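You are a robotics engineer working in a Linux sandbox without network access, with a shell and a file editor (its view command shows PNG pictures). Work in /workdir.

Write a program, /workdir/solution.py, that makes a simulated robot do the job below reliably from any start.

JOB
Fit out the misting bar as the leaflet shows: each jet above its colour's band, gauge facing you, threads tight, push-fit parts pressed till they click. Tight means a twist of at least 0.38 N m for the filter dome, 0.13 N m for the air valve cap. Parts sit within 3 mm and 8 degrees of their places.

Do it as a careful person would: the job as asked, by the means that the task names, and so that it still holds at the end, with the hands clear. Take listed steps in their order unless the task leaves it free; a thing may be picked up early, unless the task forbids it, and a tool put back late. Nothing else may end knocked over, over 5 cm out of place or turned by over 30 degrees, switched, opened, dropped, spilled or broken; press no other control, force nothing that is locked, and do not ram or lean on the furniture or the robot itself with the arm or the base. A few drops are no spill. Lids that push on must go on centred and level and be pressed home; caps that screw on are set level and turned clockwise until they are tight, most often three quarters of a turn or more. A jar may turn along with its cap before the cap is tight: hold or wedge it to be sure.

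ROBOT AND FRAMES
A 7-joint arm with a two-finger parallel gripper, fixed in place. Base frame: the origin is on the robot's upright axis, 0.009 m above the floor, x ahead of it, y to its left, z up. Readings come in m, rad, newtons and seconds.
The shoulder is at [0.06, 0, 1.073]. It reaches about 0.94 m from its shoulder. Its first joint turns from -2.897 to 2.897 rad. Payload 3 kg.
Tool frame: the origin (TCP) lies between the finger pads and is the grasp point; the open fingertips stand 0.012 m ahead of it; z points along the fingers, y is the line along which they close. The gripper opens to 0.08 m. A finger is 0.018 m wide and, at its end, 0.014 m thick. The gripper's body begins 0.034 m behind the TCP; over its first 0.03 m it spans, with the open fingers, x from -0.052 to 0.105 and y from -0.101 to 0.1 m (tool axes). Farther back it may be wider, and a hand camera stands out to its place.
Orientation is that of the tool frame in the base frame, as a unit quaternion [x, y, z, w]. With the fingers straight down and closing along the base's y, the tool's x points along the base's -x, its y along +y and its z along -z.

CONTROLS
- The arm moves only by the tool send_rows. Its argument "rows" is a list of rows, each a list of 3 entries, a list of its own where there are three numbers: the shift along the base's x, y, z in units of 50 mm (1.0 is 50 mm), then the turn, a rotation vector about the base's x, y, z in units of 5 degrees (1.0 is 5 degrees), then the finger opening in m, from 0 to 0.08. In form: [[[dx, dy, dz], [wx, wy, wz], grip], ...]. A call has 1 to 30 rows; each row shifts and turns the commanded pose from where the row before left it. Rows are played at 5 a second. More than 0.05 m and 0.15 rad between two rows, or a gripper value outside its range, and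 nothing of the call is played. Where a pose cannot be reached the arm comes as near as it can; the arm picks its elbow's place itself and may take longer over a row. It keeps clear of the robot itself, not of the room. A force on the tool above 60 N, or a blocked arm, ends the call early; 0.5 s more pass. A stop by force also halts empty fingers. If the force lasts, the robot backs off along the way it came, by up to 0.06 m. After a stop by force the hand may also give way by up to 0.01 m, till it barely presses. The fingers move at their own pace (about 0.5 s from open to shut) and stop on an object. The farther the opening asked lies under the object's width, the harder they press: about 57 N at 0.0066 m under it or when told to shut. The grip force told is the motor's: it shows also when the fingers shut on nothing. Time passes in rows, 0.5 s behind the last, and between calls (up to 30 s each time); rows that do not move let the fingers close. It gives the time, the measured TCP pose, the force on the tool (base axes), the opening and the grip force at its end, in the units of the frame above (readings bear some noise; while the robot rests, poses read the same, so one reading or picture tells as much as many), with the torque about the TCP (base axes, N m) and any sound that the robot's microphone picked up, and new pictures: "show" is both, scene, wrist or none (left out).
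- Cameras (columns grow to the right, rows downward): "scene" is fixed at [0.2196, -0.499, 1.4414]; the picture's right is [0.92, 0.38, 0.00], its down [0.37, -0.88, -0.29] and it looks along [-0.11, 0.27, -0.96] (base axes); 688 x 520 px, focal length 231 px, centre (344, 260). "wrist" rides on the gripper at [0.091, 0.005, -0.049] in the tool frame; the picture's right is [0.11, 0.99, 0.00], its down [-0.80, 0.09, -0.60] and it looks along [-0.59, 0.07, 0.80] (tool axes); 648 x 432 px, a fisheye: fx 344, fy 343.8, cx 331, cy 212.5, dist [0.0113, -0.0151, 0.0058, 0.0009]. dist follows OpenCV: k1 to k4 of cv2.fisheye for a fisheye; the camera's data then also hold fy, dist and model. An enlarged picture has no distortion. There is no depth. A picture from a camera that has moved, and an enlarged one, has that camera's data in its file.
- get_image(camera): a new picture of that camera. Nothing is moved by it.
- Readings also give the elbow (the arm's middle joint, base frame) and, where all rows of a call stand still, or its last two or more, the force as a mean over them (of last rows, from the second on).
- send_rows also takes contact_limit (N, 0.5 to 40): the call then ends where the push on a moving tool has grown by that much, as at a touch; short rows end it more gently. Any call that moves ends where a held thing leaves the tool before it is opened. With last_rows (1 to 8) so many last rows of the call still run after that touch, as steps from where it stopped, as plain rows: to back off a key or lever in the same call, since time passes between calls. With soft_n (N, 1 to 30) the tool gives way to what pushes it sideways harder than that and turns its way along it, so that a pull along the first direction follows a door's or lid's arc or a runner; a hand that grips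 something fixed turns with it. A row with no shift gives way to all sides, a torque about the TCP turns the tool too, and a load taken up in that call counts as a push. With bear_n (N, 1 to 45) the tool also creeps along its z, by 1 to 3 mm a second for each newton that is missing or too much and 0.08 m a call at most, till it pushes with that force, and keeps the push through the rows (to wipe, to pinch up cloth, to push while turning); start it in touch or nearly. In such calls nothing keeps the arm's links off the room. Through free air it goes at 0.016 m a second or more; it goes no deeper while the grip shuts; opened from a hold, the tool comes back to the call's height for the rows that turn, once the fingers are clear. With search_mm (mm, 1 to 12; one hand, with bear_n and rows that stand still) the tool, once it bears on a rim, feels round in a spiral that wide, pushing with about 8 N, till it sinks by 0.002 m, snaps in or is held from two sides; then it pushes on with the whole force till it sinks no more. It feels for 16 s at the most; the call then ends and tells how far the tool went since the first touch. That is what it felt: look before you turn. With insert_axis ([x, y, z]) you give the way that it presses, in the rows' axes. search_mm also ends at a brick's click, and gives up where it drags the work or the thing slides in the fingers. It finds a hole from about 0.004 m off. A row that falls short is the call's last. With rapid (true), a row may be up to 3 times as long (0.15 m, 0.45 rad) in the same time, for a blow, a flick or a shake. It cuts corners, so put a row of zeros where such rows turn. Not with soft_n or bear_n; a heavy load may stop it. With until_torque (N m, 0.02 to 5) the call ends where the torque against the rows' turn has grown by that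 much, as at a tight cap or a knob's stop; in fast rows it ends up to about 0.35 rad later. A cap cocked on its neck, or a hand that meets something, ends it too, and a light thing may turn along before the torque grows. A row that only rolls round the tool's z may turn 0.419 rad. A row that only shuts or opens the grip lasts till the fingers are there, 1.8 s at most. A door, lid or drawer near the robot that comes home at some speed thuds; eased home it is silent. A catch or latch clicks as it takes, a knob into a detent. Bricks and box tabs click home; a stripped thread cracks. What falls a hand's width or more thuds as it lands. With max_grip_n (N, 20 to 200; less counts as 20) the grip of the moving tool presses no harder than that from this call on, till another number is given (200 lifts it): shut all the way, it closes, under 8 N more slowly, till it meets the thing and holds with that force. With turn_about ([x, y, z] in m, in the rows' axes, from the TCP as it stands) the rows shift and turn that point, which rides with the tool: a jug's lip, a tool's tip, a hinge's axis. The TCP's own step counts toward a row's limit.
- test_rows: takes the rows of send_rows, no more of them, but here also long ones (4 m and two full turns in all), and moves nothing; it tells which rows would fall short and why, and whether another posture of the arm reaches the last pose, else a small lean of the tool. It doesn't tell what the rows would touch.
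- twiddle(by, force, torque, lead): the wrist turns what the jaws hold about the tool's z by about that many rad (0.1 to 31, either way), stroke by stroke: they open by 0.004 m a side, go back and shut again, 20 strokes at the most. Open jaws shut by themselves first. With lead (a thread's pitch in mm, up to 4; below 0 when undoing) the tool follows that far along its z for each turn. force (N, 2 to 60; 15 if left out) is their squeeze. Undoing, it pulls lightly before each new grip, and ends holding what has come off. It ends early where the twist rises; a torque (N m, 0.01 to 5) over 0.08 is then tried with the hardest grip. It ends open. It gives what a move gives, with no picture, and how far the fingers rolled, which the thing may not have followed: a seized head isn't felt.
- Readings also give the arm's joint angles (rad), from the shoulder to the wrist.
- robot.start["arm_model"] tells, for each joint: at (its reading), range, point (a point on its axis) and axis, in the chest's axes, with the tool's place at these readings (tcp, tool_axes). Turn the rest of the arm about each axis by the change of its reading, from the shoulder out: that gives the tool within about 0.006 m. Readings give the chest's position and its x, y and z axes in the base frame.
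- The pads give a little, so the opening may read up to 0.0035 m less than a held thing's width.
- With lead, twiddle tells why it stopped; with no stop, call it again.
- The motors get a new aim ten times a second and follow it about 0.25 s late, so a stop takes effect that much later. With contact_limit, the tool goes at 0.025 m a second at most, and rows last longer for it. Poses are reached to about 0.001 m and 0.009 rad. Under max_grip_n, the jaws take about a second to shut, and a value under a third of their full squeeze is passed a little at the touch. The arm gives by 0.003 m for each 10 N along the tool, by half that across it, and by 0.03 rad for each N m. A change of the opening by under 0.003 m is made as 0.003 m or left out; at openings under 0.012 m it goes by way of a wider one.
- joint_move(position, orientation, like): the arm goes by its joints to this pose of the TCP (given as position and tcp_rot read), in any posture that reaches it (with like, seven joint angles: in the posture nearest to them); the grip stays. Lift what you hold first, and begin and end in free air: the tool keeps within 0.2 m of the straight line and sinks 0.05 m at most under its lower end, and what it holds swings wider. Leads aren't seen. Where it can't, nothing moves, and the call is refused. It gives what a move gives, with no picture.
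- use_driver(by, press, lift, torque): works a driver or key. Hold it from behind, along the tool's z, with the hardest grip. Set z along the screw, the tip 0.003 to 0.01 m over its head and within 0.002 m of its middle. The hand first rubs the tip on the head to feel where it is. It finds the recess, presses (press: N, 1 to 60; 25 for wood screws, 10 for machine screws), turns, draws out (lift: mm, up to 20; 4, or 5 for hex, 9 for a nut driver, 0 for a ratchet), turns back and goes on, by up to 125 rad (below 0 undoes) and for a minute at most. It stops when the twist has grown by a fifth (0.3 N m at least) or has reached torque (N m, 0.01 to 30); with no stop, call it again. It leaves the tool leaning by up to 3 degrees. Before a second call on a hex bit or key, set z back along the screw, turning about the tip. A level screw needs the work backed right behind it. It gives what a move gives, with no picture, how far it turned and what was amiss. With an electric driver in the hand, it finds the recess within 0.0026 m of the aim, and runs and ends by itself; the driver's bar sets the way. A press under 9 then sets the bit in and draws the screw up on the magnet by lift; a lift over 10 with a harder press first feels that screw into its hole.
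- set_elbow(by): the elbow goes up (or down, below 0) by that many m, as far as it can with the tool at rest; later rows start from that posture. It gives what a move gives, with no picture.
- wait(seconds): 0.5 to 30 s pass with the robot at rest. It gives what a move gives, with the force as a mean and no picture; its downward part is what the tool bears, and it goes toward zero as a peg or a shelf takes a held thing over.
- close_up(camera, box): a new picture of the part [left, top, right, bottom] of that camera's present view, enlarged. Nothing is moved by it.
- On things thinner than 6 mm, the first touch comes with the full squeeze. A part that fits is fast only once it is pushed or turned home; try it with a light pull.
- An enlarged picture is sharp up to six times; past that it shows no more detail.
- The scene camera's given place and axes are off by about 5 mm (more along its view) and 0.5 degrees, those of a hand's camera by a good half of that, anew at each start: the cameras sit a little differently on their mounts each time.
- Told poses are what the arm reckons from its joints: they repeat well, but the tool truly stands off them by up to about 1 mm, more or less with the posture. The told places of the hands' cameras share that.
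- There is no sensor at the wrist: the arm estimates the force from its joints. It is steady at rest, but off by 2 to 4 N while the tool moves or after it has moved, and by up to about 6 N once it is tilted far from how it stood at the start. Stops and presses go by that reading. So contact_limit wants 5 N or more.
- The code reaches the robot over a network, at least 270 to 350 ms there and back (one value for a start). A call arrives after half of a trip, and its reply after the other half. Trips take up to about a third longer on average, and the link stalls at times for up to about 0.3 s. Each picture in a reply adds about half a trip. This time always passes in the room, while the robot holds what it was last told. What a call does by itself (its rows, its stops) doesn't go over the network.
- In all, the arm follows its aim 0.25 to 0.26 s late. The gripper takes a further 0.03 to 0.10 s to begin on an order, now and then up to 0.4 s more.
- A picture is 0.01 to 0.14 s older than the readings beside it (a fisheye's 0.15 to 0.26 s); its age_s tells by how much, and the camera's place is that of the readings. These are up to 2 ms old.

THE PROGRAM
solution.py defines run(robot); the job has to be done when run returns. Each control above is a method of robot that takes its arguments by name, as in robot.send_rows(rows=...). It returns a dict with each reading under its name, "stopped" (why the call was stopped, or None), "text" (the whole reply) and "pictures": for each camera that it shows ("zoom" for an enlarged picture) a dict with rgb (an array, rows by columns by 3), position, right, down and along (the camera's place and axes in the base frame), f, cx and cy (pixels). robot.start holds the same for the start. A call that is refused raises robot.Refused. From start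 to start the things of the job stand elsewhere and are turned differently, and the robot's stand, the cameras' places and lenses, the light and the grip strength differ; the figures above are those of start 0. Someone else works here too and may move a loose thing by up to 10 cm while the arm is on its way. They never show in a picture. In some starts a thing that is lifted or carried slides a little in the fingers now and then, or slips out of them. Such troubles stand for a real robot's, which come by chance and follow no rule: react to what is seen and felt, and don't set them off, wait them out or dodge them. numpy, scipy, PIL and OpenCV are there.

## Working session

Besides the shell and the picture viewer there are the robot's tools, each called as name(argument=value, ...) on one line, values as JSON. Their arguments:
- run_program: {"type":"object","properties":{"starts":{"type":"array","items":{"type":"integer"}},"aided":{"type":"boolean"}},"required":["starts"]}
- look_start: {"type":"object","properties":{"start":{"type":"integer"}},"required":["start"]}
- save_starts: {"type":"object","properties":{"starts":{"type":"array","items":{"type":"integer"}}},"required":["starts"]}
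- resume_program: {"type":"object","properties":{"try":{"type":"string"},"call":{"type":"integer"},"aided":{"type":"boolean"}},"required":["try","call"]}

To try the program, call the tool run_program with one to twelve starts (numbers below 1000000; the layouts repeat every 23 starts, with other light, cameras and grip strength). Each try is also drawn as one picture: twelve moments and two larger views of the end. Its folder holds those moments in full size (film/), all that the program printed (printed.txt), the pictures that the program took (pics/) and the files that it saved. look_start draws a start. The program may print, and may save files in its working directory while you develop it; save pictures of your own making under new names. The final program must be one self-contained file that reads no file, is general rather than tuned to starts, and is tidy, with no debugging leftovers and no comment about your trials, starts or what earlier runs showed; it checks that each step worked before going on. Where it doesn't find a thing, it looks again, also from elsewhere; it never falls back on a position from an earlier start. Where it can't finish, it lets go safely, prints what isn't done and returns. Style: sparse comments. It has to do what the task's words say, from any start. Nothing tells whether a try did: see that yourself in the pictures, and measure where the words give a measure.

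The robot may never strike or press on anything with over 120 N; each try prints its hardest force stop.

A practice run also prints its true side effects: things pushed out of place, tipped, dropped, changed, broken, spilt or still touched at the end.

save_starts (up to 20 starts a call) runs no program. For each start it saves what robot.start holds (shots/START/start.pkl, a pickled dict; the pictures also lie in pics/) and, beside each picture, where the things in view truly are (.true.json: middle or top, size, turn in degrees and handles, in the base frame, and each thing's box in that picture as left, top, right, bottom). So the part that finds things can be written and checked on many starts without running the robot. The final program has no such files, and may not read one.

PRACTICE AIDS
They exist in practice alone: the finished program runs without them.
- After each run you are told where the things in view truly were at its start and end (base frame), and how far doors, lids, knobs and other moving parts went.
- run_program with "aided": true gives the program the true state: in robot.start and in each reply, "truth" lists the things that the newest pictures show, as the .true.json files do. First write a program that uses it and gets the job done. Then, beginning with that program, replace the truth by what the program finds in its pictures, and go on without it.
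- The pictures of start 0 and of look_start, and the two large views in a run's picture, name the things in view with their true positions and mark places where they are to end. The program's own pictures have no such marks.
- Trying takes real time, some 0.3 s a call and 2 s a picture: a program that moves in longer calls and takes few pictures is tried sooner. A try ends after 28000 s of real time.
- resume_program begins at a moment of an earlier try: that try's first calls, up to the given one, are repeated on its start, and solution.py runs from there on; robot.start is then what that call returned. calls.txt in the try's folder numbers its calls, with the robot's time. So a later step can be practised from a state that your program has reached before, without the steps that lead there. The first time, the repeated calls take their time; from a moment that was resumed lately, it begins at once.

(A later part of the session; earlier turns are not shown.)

run_program(starts=[139,144,145,146,151,153,155,156,157,158,159,138])

```text
start 139: the program ran to its end; ended at 2097 s after 925 calls; force stops 0; side effects: none; picture: runs/054_start139/film.png
truly, at the start (base frame, m): seal ring middle [0.265, 0.566, 0.762], turned -55.0 degrees; valve float middle [0.676, -0.024, 0.754], turned -133.0 degrees; mesh cartridge middle [0.337, 0.347, 0.765], turned 17.0 degrees; filter dome middle [0.316, 0.749, 0.761], turned 34.0 degrees; air valve cap middle [0.186, 0.586, 0.748], turned -34.0 degrees; small pressure gauge middle [0.677, 0.148, 0.747], turned 104.0 degrees; mist riser middle [0.505, 0.283, 0.779], turned -109.0 degrees; mist riser middle [0.537, 0.235, 0.779], turned -86.0 degrees; mist riser middle [0.568, 0.187, 0.779], turned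 159.0 degrees; mist riser middle [0.6, 0.139, 0.779], turned 16.0 degrees; blue jet middle [0.482, 0.407, 0.745], turned -155.0 degrees; orange jet middle [0.76, 0.227, 0.745], turned 83.0 degrees; green jet middle [0.501, 0.098, 0.745], turned 180.0 degrees; red jet middle [0.546, -0.02, 0.745], turned 63.0 degrees; mist spreader middle [0.414, 0.491, 0.745], turned -144.0 degrees; mist spreader middle [0.666, 0.398, 0.745], turned -84.0 degrees
truly, at the end (base frame, m): valve float middle [0.691, 0.239, 0.804], turned -116.0 degrees; air valve cap middle [0.69, 0.239, 0.814], turned -149.0 degrees; small pressure gauge middle [0.643, 0.511, 0.753], turned -129.0 degrees; mist riser middle [0.505, 0.283, 0.779], turned -109.0 degrees; mist riser middle [0.537, 0.235, 0.779], turned -86.0 degrees; mist riser middle [0.568, 0.187, 0.779], turned 159.0 degrees; mist riser middle [0.6, 0.139, 0.779], turned 16.0 degrees; blue jet middle [0.482, 0.407, 0.745], turned -155.0 degrees; orange jet middle [0.76, 0.227, 0.745], turned 83.0 degrees; green jet middle [0.501, 0.098, 0.745], turned 180.0 degrees; red jet middle [0.546, -0.02, 0.745], turned 63.0 degrees; mist spreader middle [0.389, 0.521, 0.745], turned 30.0 degrees; mist spreader middle [0.666, 0.398, 0.745], turned -84.0 degrees; mist spreader middle [0.464, 0.117, 0.745], turned -6.0 degrees; mist spreader middle [0.211, 0.501, 0.745], turned -23.0 degrees
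FAILED gauge

start 144: the program ran to its end; ended at 1816 s after 664 calls; force stops 1, the hardest at 60 N; side effects: mb jet is still touched; picture: runs/054_start144/film.png
truly, at the start (base frame, m): seal ring middle [0.167, 0.579, 0.759], turned 95.0 degrees; valve float middle [0.084, 0.56, 0.751], turned -94.0 degrees; mesh cartridge middle [0.206, 0.659, 0.762], turned 42.0 degrees; filter dome middle [0.161, 0.709, 0.757], turned 23.0 degrees; air valve cap middle [0.705, 0.212, 0.746], turned 139.0 degrees; small pressure gauge middle [0.299, 0.461, 0.744], turned 175.0 degrees; mist riser middle [0.396, 0.363, 0.775], turned -131.0 degrees; mist riser middle [0.412, 0.31, 0.775], turned 2.0 degrees; mist riser middle [0.429, 0.256, 0.775], turned 145.0 degrees; mist riser middle [0.446, 0.203, 0.775], turned 136.0 degrees; blue jet middle [0.393, 0.53, 0.749], turned 68.0 degrees; orange jet middle [0.184, 0.436, 0.742], turned 93.0 degrees; green jet middle [0.647, 0.3, 0.742], turned -135.0 degrees; red jet middle [0.682, 0.327, 0.742], turned 127.0 degrees; mist spreader middle [0.446, 0.364, 0.743], turned 28.0 degrees; mist spreader middle [0.587, 0.166, 0.743], turned -162.0 degrees
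truly, at the end (base frame, m): filter dome middle [0.33, 0.661, 0.822], turned 42.0 degrees; air valve cap middle [0.548, 0.364, 0.809], turned -176.0 degrees; small pressure gauge middle [0.369, 0.608, 0.808], turned -54.0 degrees; mist riser middle [0.405, 0.559, 0.813], turned -126.0 degrees; mist riser middle [0.441, 0.511, 0.813], turned 23.0 degrees; mist riser middle [0.512, 0.413, 0.813], turned -132.0 degrees; mist riser middle [0.477, 0.462, 0.813], turned 156.0 degrees; blue jet middle [0.338, 0.397, 1.039], turned -88.0 degrees; orange jet middle [0.184, 0.436, 0.742], turned 93.0 degrees; green jet middle [0.647, 0.3, 0.742], turned -135.0 degrees; red jet middle [0.682, 0.327, 0.742], turned 127.0 degrees; mist spreader middle [0.209, 0.588, 0.743], turned -8.0 degrees; mist spreader middle [0.587, 0.166, 0.743], turned -162.0 degrees; mist spreader middle [0.299, 0.55, 0.743], turned -137.0 degrees; mist spreader middle [0.116, 0.666, 0.743], turned -155.0 degrees; misting parts block middle [0.392, 0.274, 0.741], turned -73.0 degrees
FAILED blue jet

start 145: the program ran to its end; ended at 2580 s after 766 calls; force stops 0; side effects: none; picture: runs/054_start145/film.png
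truly, at the start (base frame, m): seal ring middle [-0.002, 0.678, 0.76], turned -57.0 degrees; valve float middle [0.233, 0.578, 0.751], turned -162.0 degrees; mesh cartridge middle [0.057, 0.758, 0.763], turned 35.0 degrees; filter dome middle [0.206, 0.486, 0.758], turned 119.0 degrees; air valve cap middle [0.514, 0.323, 0.745], turned 36.0 degrees; small pressure gauge middle [0.239, 0.661, 0.748], turned -33.0 degrees; mist riser middle [0.365, 0.556, 0.777], turned 63.0 degrees; mist riser middle [0.414, 0.523, 0.777], turned -44.0 degrees; mist riser middle [0.464, 0.489, 0.777], turned -176.0 degrees; mist riser middle [0.514, 0.456, 0.777], turned 96.0 degrees; blue jet middle [0.4, 0.368, 0.741], turned 83.0 degrees; orange jet middle [0.439, 0.383, 0.741], turned 123.0 degrees; green jet middle [0.542, 0.51, 0.749], turned -102.0 degrees; red jet middle [0.444, 0.569, 0.749], turned 115.0 degrees; mist spreader middle [0.607, 0.426, 0.742], turned 85.0 degrees; mist spreader middle [0.292, 0.405, 0.742], turned -153.0 degrees
truly, at the end (base frame, m): seal ring middle [0.182, 0.762, 0.793], turned -3.0 degrees; filter dome middle [0.182, 0.762, 0.827], turned 103.0 degrees; air valve cap middle [0.521, 0.56, 0.813], turned 62.0 degrees; small pressure gauge middle [0.242, 0.726, 0.812], turned -31.0 degrees; mist riser middle [0.465, 0.593, 0.817], turned -174.0 degrees; mist riser middle [0.298, 0.693, 0.817], turned -30.0 degrees; mist riser middle [0.354, 0.66, 0.817], turned -146.0 degrees; mist riser middle [0.409, 0.626, 0.817], turned 111.0 degrees; blue jet middle [0.298, 0.693, 0.863], turned -44.0 degrees; orange jet middle [0.354, 0.66, 0.863], turned -56.0 degrees; green jet middle [0.409, 0.626, 0.863], turned -154.0 degrees; red jet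 middle [0.493, 0.509, 0.741], turned 42.0 degrees; mist spreader middle [0.607, 0.426, 0.742], turned 85.0 degrees; mist spreader middle [0.292, 0.405, 0.742], turned -153.0 degrees; mist spreader middle [-0.002, 0.577, 0.742], turned 101.0 degrees; mist spreader middle [0.128, 0.509, 0.742], turned -47.0 degrees
FAILED red jet

start 146: the program ran to its end; ended at 2208 s after 888 calls; force stops 0; side effects: mb jet on the floor; picture: runs/054_start146/film.png
truly, at the start (base frame, m): seal ring middle [0.16, 0.625, 0.775], turned -15.0 degrees; valve float middle [0.689, 0.355, 0.765], turned 167.0 degrees; mesh cartridge middle [0.042, 0.765, 0.778], turned -174.0 degrees; filter dome middle [0.303, 0.504, 0.773], turned 91.0 degrees; air valve cap middle [0.667, 0.159, 0.759], turned -104.0 degrees; small pressure gauge middle [0.171, 0.466, 0.758], turned 57.0 degrees; mist riser middle [0.427, 0.41, 0.793], turned -148.0 degrees; mist riser middle [0.485, 0.384, 0.793], turned -70.0 degrees; mist riser middle [0.544, 0.358, 0.793], turned -75.0 degrees; mist riser middle [0.603, 0.332, 0.793], turned -165.0 degrees; blue jet middle [0.712, 0.319, 0.755], turned 40.0 degrees; orange jet middle [0.454, 0.267, 0.755], turned 149.0 degrees; green jet middle [0.518, 0.456, 0.755], turned 9.0 degrees; red jet middle [0.734, 0.563, 0.755], turned 122.0 degrees; mist spreader middle [0.34, 0.593, 0.756], turned -5.0 degrees; mist spreader middle [0.152, 0.776, 0.756], turned 60.0 degrees
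truly, at the end (base frame, m): valve float middle [0.639, 0.455, 0.821], turned 159.0 degrees; filter dome middle [0.305, 0.713, 0.847], turned -21.0 degrees; air valve cap middle [0.639, 0.454, 0.832], turned 141.0 degrees; small pressure gauge middle [0.364, 0.667, 0.83], turned -38.0 degrees; mist riser middle [0.419, 0.625, 0.836], turned -141.0 degrees; mist riser middle [0.584, 0.497, 0.836], turned 139.0 degrees; mist riser middle [0.529, 0.54, 0.836], turned 162.0 degrees; mist riser middle [0.474, 0.582, 0.836], turned -143.0 degrees; blue jet middle [0.419, 0.625, 0.886], turned -113.0 degrees; green jet middle [0.494, 0.409, 0.755], turned -135.0 degrees; red jet middle [0.662, 0.252, 0.755], turned -119.0 degrees; mist spreader middle [0.34, 0.593, 0.756], turned -5.0 degrees; mist spreader middle [0.152, 0.776, 0.756], turned 60.0 degrees; mist spreader middle [0.363, 0.439, 0.756], turned 78.0 degrees; mist spreader middle [0.41, 0.535, 0.756], turned -148.0 degrees; misting parts block middle [0.494, 0.321, 0.754], turned -25.0 degrees
FAILED orange jet

start 151: the program ran to its end; ended at 1404 s after 490 calls; force stops 0; side effects: mb gauge was dropped, not set down; picture: runs/054_start151/film.png
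truly, at the start (base frame, m): seal ring middle [0.264, 0.505, 0.773], turned 107.0 degrees; valve float middle [0.757, 0.007, 0.764], turned 123.0 degrees; mesh cartridge middle [0.44, 0.4, 0.776], turned -144.0 degrees; filter dome middle [0.358, 0.571, 0.771], turned -87.0 degrees; air valve cap middle [0.733, 0.098, 0.759], turned -41.0 degrees; small pressure gauge middle [0.304, 0.657, 0.757], turned -59.0 degrees; mist riser middle [0.486, 0.252, 0.79], turned 15.0 degrees; mist riser middle [0.534, 0.218, 0.79], turned -27.0 degrees; mist riser middle [0.582, 0.183, 0.79], turned -144.0 degrees; mist riser middle [0.63, 0.149, 0.79], turned -15.0 degrees; blue jet middle [0.589, 0.391, 0.763], turned -95.0 degrees; orange jet middle [0.336, 0.379, 0.755], turned -31.0 degrees; green jet middle [0.408, 0.233, 0.755], turned -3.0 degrees; red jet middle [0.452, 0.463, 0.755], turned 146.0 degrees; mist spreader middle [0.568, 0.283, 0.756], turned 76.0 degrees; mist spreader middle [0.715, 0.314, 0.764], turned -109.0 degrees
truly, at the end (base frame, m): valve float middle [0.697, 0.275, 0.815], turned -91.0 degrees; filter dome middle [0.476, 0.595, 0.839], turned 87.0 degrees; air valve cap middle [0.696, 0.275, 0.826], turned 7.0 degrees; small pressure gauge middle [0.311, 0.659, 0.764], turned -142.0 degrees; mist riser middle [0.486, 0.252, 0.79], turned 15.0 degrees; mist riser middle [0.534, 0.218, 0.79], turned -27.0 degrees; mist riser middle [0.582, 0.183, 0.79], turned -144.0 degrees; mist riser middle [0.63, 0.149, 0.79], turned -15.0 degrees; blue jet middle [0.572, 0.39, 0.763], turned -169.0 degrees; orange jet middle [0.336, 0.379, 0.755], turned -31.0 degrees; green jet middle [0.408, 0.233, 0.755], turned -3.0 degrees; red jet middle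 [0.452, 0.463, 0.755], turned 146.0 degrees; mist spreader middle [0.568, 0.283, 0.756], turned 76.0 degrees; mist spreader middle [0.727, 0.169, 0.756], turned 161.0 degrees; mist spreader middle [0.408, 0.364, 0.756], turned 169.0 degrees; mist spreader middle [0.457, 0.736, 0.756], turned 29.0 degrees
FAILED gauge

start 153: the program ran to its end; ended at 1742 s after 670 calls; force stops 2, the hardest at 60 N; side effects: none; picture: runs/054_start153/film.png
truly, at the start (base frame, m): seal ring middle [0.13, 0.632, 0.77], turned -61.0 degrees; valve float middle [0.546, 0.187, 0.76], turned -89.0 degrees; mesh cartridge middle [0.292, 0.666, 0.773], turned -6.0 degrees; filter dome middle [0.217, 0.807, 0.768], turned -156.0 degrees; air valve cap middle [0.631, 0.358, 0.763], turned -109.0 degrees; small pressure gauge middle [0.75, 0.269, 0.753], turned 88.0 degrees; mist riser middle [0.452, 0.425, 0.787], turned 157.0 degrees; mist riser middle [0.493, 0.381, 0.787], turned 168.0 degrees; mist riser middle [0.535, 0.338, 0.787], turned -77.0 degrees; mist riser middle [0.577, 0.294, 0.787], turned -167.0 degrees; blue jet middle [0.449, 0.528, 0.751], turned -109.0 degrees; orange jet middle [0.378, 0.311, 0.751], turned 168.0 degrees; green jet middle [0.598, 0.149, 0.751], turned 88.0 degrees; red jet middle [0.567, 0.382, 0.751], turned -23.0 degrees; mist spreader middle [0.33, 0.424, 0.752], turned 87.0 degrees; mist spreader middle [0.388, 0.487, 0.752], turned -139.0 degrees
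truly, at the end (base frame, m): filter dome middle [0.373, 0.708, 0.837], turned -21.0 degrees; air valve cap middle [0.634, 0.409, 0.823], turned 34.0 degrees; small pressure gauge middle [0.419, 0.655, 0.822], turned -49.0 degrees; mist riser middle [0.591, 0.458, 0.827], turned 33.0 degrees; mist riser middle [0.548, 0.507, 0.827], turned -150.0 degrees; mist riser middle [0.505, 0.556, 0.827], turned -142.0 degrees; blue jet middle [0.462, 0.606, 0.874], turned 180.0 degrees; orange jet middle [0.378, 0.311, 0.751], turned 168.0 degrees; green jet middle [0.598, 0.149, 0.751], turned 88.0 degrees; red jet middle [0.567, 0.382, 0.751], turned -23.0 degrees; mist spreader middle [0.33, 0.424, 0.752], turned 87.0 degrees; mist spreader middle [0.387, 0.487, 0.752], turned -140.0 degrees; mist spreader middle [0.658, 0.258, 0.752], turned -12.0 degrees; mist spreader middle [0.111, 0.736, 0.752], turned 7.0 degrees; misting parts block middle [0.482, 0.319, 0.75], turned -38.0 degrees; gauge block middle [0.152, 0.605, 0.759], turned -51.0 degrees
FAILED orange jet

start 155: the program ran to its end; ended at 1619 s after 699 calls; force stops 0; side effects: none; picture: runs/054_start155/film.png
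truly, at the start (base frame, m): seal ring middle [0.264, 0.557, 0.767], turned -67.0 degrees; valve float middle [0.825, 0.009, 0.758], turned -58.0 degrees; mesh cartridge middle [0.442, 0.387, 0.771], turned -173.0 degrees; filter dome middle [0.412, 0.54, 0.765], turned 88.0 degrees; air valve cap middle [0.763, 0.173, 0.752], turned -144.0 degrees; small pressure gauge middle [0.447, 0.777, 0.75], turned 3.0 degrees; mist riser middle [0.53, 0.325, 0.786], turned 21.0 degrees; mist riser middle [0.57, 0.275, 0.786], turned 179.0 degrees; mist riser middle [0.609, 0.225, 0.786], turned -72.0 degrees; mist riser middle [0.648, 0.176, 0.786], turned -115.0 degrees; blue jet middle [0.64, 0.263, 0.748], turned -173.0 degrees; orange jet middle [0.52, 0.117, 0.748], turned -176.0 degrees; green jet middle [0.602, 0.397, 0.756], turned -170.0 degrees; red jet middle [0.488, 0.437, 0.748], turned 15.0 degrees; mist spreader middle [0.279, 0.412, 0.749], turned -140.0 degrees; mist spreader middle [0.156, 0.647, 0.749], turned -53.0 degrees
truly, at the end (base frame, m): seal ring middle [0.447, 0.629, 0.802], turned -80.0 degrees; filter dome middle [0.447, 0.629, 0.839], turned -55.0 degrees; air valve cap middle [0.717, 0.31, 0.824], turned 143.0 degrees; small pressure gauge middle [0.495, 0.573, 0.823], turned -50.0 degrees; mist riser middle [0.539, 0.52, 0.828], turned 31.0 degrees; mist riser middle [0.584, 0.468, 0.828], turned -170.0 degrees; mist riser middle [0.628, 0.415, 0.828], turned -63.0 degrees; mist riser middle [0.673, 0.363, 0.828], turned -89.0 degrees; blue jet middle [0.539, 0.52, 0.877], turned 7.0 degrees; orange jet middle [0.584, 0.468, 0.877], turned -135.0 degrees; green jet middle [0.628, 0.415, 0.877], turned 172.0 degrees; red jet middle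 [0.673, 0.363, 0.877], turned -151.0 degrees; mist spreader middle [0.584, 0.468, 0.895], turned -159.0 degrees; mist spreader middle [0.673, 0.363, 0.895], turned -103.0 degrees; mist spreader middle [0.539, 0.52, 0.895], turned 174.0 degrees; mist spreader middle [0.628, 0.415, 0.895], turned 60.0 degrees

start 156: the program ran to its end; ended at 1570 s after 670 calls; force stops 0; side effects: none; picture: runs/054_start156/film.png
truly, at the start (base frame, m): seal ring middle [0.163, 0.592, 0.765], turned -41.0 degrees; valve float middle [0.4, 0.44, 0.757], turned -34.0 degrees; mesh cartridge middle [0.364, 0.522, 0.768], turned 170.0 degrees; filter dome middle [0.23, 0.712, 0.763], turned 5.0 degrees; air valve cap middle [0.811, 0.373, 0.751], turned 27.0 degrees; small pressure gauge middle [0.309, 0.778, 0.75], turned -127.0 degrees; mist riser middle [0.432, 0.38, 0.781], turned -102.0 degrees; mist riser middle [0.48, 0.35, 0.781], turned -164.0 degrees; mist riser middle [0.528, 0.321, 0.781], turned 131.0 degrees; mist riser middle [0.576, 0.292, 0.781], turned -86.0 degrees; blue jet middle [0.528, 0.147, 0.748], turned -97.0 degrees; orange jet middle [0.286, 0.409, 0.748], turned 74.0 degrees; green jet middle [0.686, 0.238, 0.748], turned 129.0 degrees; red jet middle [0.689, 0.317, 0.748], turned -139.0 degrees; mist spreader middle [0.261, 0.461, 0.748], turned 165.0 degrees; mist spreader middle [0.445, 0.471, 0.748], turned -95.0 degrees
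truly, at the end (base frame, m): seal ring middle [0.368, 0.653, 0.796], turned -13.0 degrees; filter dome middle [0.368, 0.653, 0.828], turned -132.0 degrees; air valve cap middle [0.634, 0.396, 0.815], turned 12.0 degrees; small pressure gauge middle [0.415, 0.608, 0.814], turned -44.0 degrees; mist riser middle [0.459, 0.565, 0.819], turned -86.0 degrees; mist riser middle [0.503, 0.523, 0.819], turned -163.0 degrees; mist riser middle [0.546, 0.481, 0.819], turned 148.0 degrees; mist riser middle [0.59, 0.439, 0.819], turned -164.0 degrees; blue jet middle [0.459, 0.565, 0.862], turned -118.0 degrees; orange jet middle [0.503, 0.523, 0.862], turned -100.0 degrees; green jet middle [0.546, 0.481, 0.862], turned -123.0 degrees; red jet middle [0.59, 0.439, 0.862], turned 179.0 degrees; mist spreader middle [0.459, 0.565, 0.878], turned 166.0 degrees; mist spreader middle [0.546, 0.481, 0.878], turned -94.0 degrees; mist spreader middle [0.503, 0.523, 0.878], turned -9.0 degrees; mist spreader middle [0.59, 0.439, 0.878], turned 114.0 degrees

start 157: the program ran to its end; ended at 1517 s after 472 calls; force stops 0; side effects: none; picture: runs/054_start157/film.png
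truly, at the start (base frame, m): seal ring middle [0.239, 0.639, 0.77], turned -49.0 degrees; valve float middle [0.675, 0.134, 0.762], turned 23.0 degrees; mesh cartridge middle [0.211, 0.78, 0.773], turned -55.0 degrees; filter dome middle [0.341, 0.623, 0.769], turned -166.0 degrees; air valve cap middle [0.771, 0.168, 0.757], turned -147.0 degrees; small pressure gauge middle [0.306, 0.727, 0.755], turned -15.0 degrees; mist riser middle [0.457, 0.361, 0.787], turned -142.0 degrees; mist riser middle [0.503, 0.329, 0.787], turned -13.0 degrees; mist riser middle [0.55, 0.297, 0.787], turned 30.0 degrees; mist riser middle [0.596, 0.266, 0.787], turned 130.0 degrees; blue jet middle [0.448, 0.528, 0.753], turned -25.0 degrees; orange jet middle [0.374, 0.357, 0.753], turned -137.0 degrees; green jet middle [0.395, 0.451, 0.753], turned 44.0 degrees; red jet middle [0.75, 0.28, 0.753], turned -11.0 degrees; mist spreader middle [0.385, 0.567, 0.754], turned -128.0 degrees; mist spreader middle [0.244, 0.76, 0.754], turned -29.0 degrees
truly, at the end (base frame, m): seal ring middle [0.434, 0.673, 0.801], turned 1.0 degrees; filter dome middle [0.434, 0.674, 0.834], turned -63.0 degrees; air valve cap middle [0.661, 0.381, 0.821], turned 177.0 degrees; small pressure gauge middle [0.531, 0.679, 0.755], turned -40.0 degrees; mist riser middle [0.457, 0.361, 0.787], turned -142.0 degrees; mist riser middle [0.503, 0.329, 0.787], turned -13.0 degrees; mist riser middle [0.55, 0.297, 0.787], turned 30.0 degrees; mist riser middle [0.596, 0.266, 0.787], turned 130.0 degrees; blue jet middle [0.448, 0.528, 0.753], turned -25.0 degrees; orange jet middle [0.374, 0.357, 0.753], turned -137.0 degrees; green jet middle [0.395, 0.451, 0.753], turned 44.0 degrees; red jet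 middle [0.75, 0.28, 0.753], turned -11.0 degrees; mist spreader middle [0.385, 0.567, 0.754], turned -128.0 degrees; mist spreader middle [0.244, 0.76, 0.754], turned -29.0 degrees; mist spreader middle [0.704, 0.235, 0.754], turned -156.0 degrees; mist spreader middle [0.59, 0.389, 0.754], turned 64.0 degrees
FAILED gauge

start 158: the program ran to its end; ended at 1612 s after 655 calls; force stops 0; side effects: none; picture: runs/054_start158/film.png
truly, at the start (base frame, m): seal ring middle [0.158, 0.702, 0.764], turned 146.0 degrees; valve float middle [0.151, 0.576, 0.756], turned -6.0 degrees; mesh cartridge middle [0.829, 0.222, 0.767], turned 80.0 degrees; filter dome middle [0.317, 0.416, 0.762], turned 16.0 degrees; air valve cap middle [0.826, 0.307, 0.75], turned -29.0 degrees; small pressure gauge middle [0.449, 0.389, 0.749], turned -167.0 degrees; mist riser middle [0.532, 0.382, 0.781], turned -20.0 degrees; mist riser middle [0.582, 0.356, 0.781], turned 114.0 degrees; mist riser middle [0.632, 0.329, 0.781], turned 121.0 degrees; mist riser middle [0.683, 0.303, 0.781], turned -20.0 degrees; blue jet middle [0.75, 0.324, 0.747], turned -145.0 degrees; orange jet middle [0.522, 0.456, 0.747], turned 105.0 degrees; green jet middle [0.378, 0.34, 0.747], turned 45.0 degrees; red jet middle [0.218, 0.461, 0.747], turned -4.0 degrees; mist spreader middle [0.482, 0.495, 0.747], turned 23.0 degrees; mist spreader middle [0.522, 0.251, 0.747], turned 83.0 degrees
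truly, at the end (base frame, m): seal ring middle [0.4, 0.646, 0.795], turned 133.0 degrees; filter dome middle [0.4, 0.646, 0.828], turned 22.0 degrees; air valve cap middle [0.677, 0.396, 0.815], turned -146.0 degrees; small pressure gauge middle [0.449, 0.601, 0.813], turned -42.0 degrees; mist riser middle [0.494, 0.56, 0.818], turned -3.0 degrees; mist riser middle [0.586, 0.478, 0.818], turned 158.0 degrees; mist riser middle [0.631, 0.437, 0.818], turned 21.0 degrees; mist riser middle [0.54, 0.519, 0.818], turned -3.0 degrees; blue jet middle [0.494, 0.56, 0.862], turned -133.0 degrees; orange jet middle [0.54, 0.519, 0.862], turned 171.0 degrees; green jet middle [0.586, 0.478, 0.862], turned -98.0 degrees; red jet middle [0.631, 0.437, 0.862], turned -147.0 degrees; mist spreader middle [0.631, 0.437, 0.878], turned 73.0 degrees; mist spreader middle [0.586, 0.478, 0.878], turned 88.0 degrees; mist spreader middle [0.494, 0.56, 0.878], turned -131.0 degrees; mist spreader middle [0.54, 0.519, 0.878], turned 131.0 degrees

start 159: the program ran to its end; ended at 569 s after 252 calls; force stops 0; side effects: mb float on the floor; picture: runs/054_start159/film.png
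truly, at the start (base frame, m): seal ring middle [0.219, 0.625, 0.766], turned -48.0 degrees; valve float middle [0.496, 0.236, 0.757], turned -174.0 degrees; mesh cartridge middle [0.357, 0.434, 0.768], turned 165.0 degrees; filter dome middle [0.334, 0.815, 0.764], turned 91.0 degrees; air valve cap middle [0.699, 0.214, 0.752], turned -64.0 degrees; small pressure gauge middle [0.26, 0.702, 0.75], turned 27.0 degrees; mist riser middle [0.505, 0.401, 0.782], turned -48.0 degrees; mist riser middle [0.543, 0.359, 0.782], turned -48.0 degrees; mist riser middle [0.581, 0.317, 0.782], turned -48.0 degrees; mist riser middle [0.619, 0.275, 0.782], turned -48.0 degrees; blue jet middle [0.74, 0.276, 0.748], turned 97.0 degrees; orange jet middle [0.653, 0.313, 0.748], turned -16.0 degrees; green jet middle [0.761, 0.222, 0.748], turned 128.0 degrees; red jet middle [0.588, 0.599, 0.748], turned -68.0 degrees; mist spreader middle [0.394, 0.615, 0.749], turned -122.0 degrees; mist spreader middle [0.335, 0.506, 0.749], turned 37.0 degrees
truly, at the end (base frame, m): seal ring middle [0.219, 0.625, 0.766], turned -48.0 degrees; mesh cartridge middle [0.357, 0.434, 0.768], turned 165.0 degrees; filter dome middle [0.334, 0.815, 0.764], turned 91.0 degrees; air valve cap middle [0.699, 0.214, 0.752], turned -64.0 degrees; small pressure gauge middle [0.26, 0.702, 0.75], turned 27.0 degrees; mist riser middle [0.505, 0.401, 0.782], turned -48.0 degrees; mist riser middle [0.543, 0.359, 0.782], turned -48.0 degrees; mist riser middle [0.581, 0.317, 0.782], turned -48.0 degrees; mist riser middle [0.619, 0.275, 0.782], turned -48.0 degrees; blue jet middle [0.74, 0.276, 0.748], turned 97.0 degrees; orange jet middle [0.653, 0.313, 0.748], turned -16.0 degrees; green jet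 middle [0.761, 0.222, 0.748], turned 128.0 degrees; red jet middle [0.627, 0.17, 0.748], turned -69.0 degrees; mist spreader middle [0.394, 0.615, 0.749], turned -122.0 degrees; mist spreader middle [0.335, 0.506, 0.749], turned 37.0 degrees; mist spreader middle [0.329, 0.744, 0.749], turned 18.0 degrees
FAILED float

start 138: the program ran to its end; ended at 706 s after 287 calls; force stops 0; side effects: mb float on the floor; picture: runs/054_start138/film.png
truly, at the start (base frame, m): seal ring middle [0.713, -0.156, 0.759], turned -145.0 degrees; valve float middle [0.642, -0.097, 0.75], turned -32.0 degrees; mesh cartridge middle [0.363, -0.66, 0.762], turned 76.0 degrees; filter dome middle [0.546, -0.337, 0.757], turned 113.0 degrees; air valve cap middle [0.309, -0.766, 0.744], turned -134.0 degrees; small pressure gauge middle [0.602, -0.261, 0.765], turned -2.0 degrees; mist riser middle [0.484, -0.48, 0.778], turned 50.0 degrees; mist riser middle [0.43, -0.512, 0.778], turned -162.0 degrees; mist riser middle [0.375, -0.545, 0.778], turned 144.0 degrees; mist riser middle [0.321, -0.577, 0.778], turned 145.0 degrees; blue jet middle [0.205, -0.612, 0.74], turned -54.0 degrees; orange jet middle [0.39, -0.334, 0.74], turned 43.0 degrees; green jet middle [0.554, -0.686, 0.74], turned -119.0 degrees; red jet middle [0.588, -0.578, 0.739], turned -74.0 degrees; mist spreader middle [0.496, -0.232, 0.74], turned 120.0 degrees; mist spreader middle [0.553, -0.137, 0.74], turned 151.0 degrees
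truly, at the end (base frame, m): mesh cartridge middle [0.363, -0.66, 0.762], turned 76.0 degrees; filter dome middle [0.546, -0.337, 0.757], turned 113.0 degrees; air valve cap middle [0.309, -0.766, 0.744], turned -134.0 degrees; small pressure gauge middle [0.602, -0.261, 0.765], turned -2.0 degrees; mist riser middle [0.484, -0.48, 0.778], turned 50.0 degrees; mist riser middle [0.43, -0.512, 0.778], turned -162.0 degrees; mist riser middle [0.375, -0.545, 0.778], turned 144.0 degrees; mist riser middle [0.321, -0.577, 0.778], turned 145.0 degrees; blue jet middle [0.205, -0.612, 0.74], turned -54.0 degrees; orange jet middle [0.39, -0.334, 0.74], turned 43.0 degrees; green jet middle [0.278, -0.655, 0.74], turned 31.0 degrees; red jet middle [0.218, -0.673, 0.739], turned 166.0 degrees; mist spreader middle [0.496, -0.232, 0.74], turned 120.0 degrees; mist spreader middle [0.506, -0.294, 0.74], turned -141.0 degrees; misting parts block middle [0.385, -0.499, 0.739], turned -149.0 degrees
FAILED float
```

```bash
cd /workdir && ls runs | tail -30 && wc -l src/*
```

```text
049_start112
049_start92
049_start95
049_start96
049_start97
052_start115
052_start117
052_start118
052_start119
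052_start120
052_start124
052_start125
052_start126
052_start127
052_start129
052_start131
052_start137
053_start117
054_start138
054_start139
054_start144
054_start145
054_start146
054_start151
054_start153
054_start155
054_start156
054_start157
054_start158
054_start159
    86 src/a_geom.py
    99 src/b_lathe.py
   229 src/c_view.py
    83 src/d_models.py
    89 src/e_bar.py
   419 src/f_bench.py
   196 src/g_arm.py
   306 src/h_plan.py
   557 src/i_job.py
  2064 total
```

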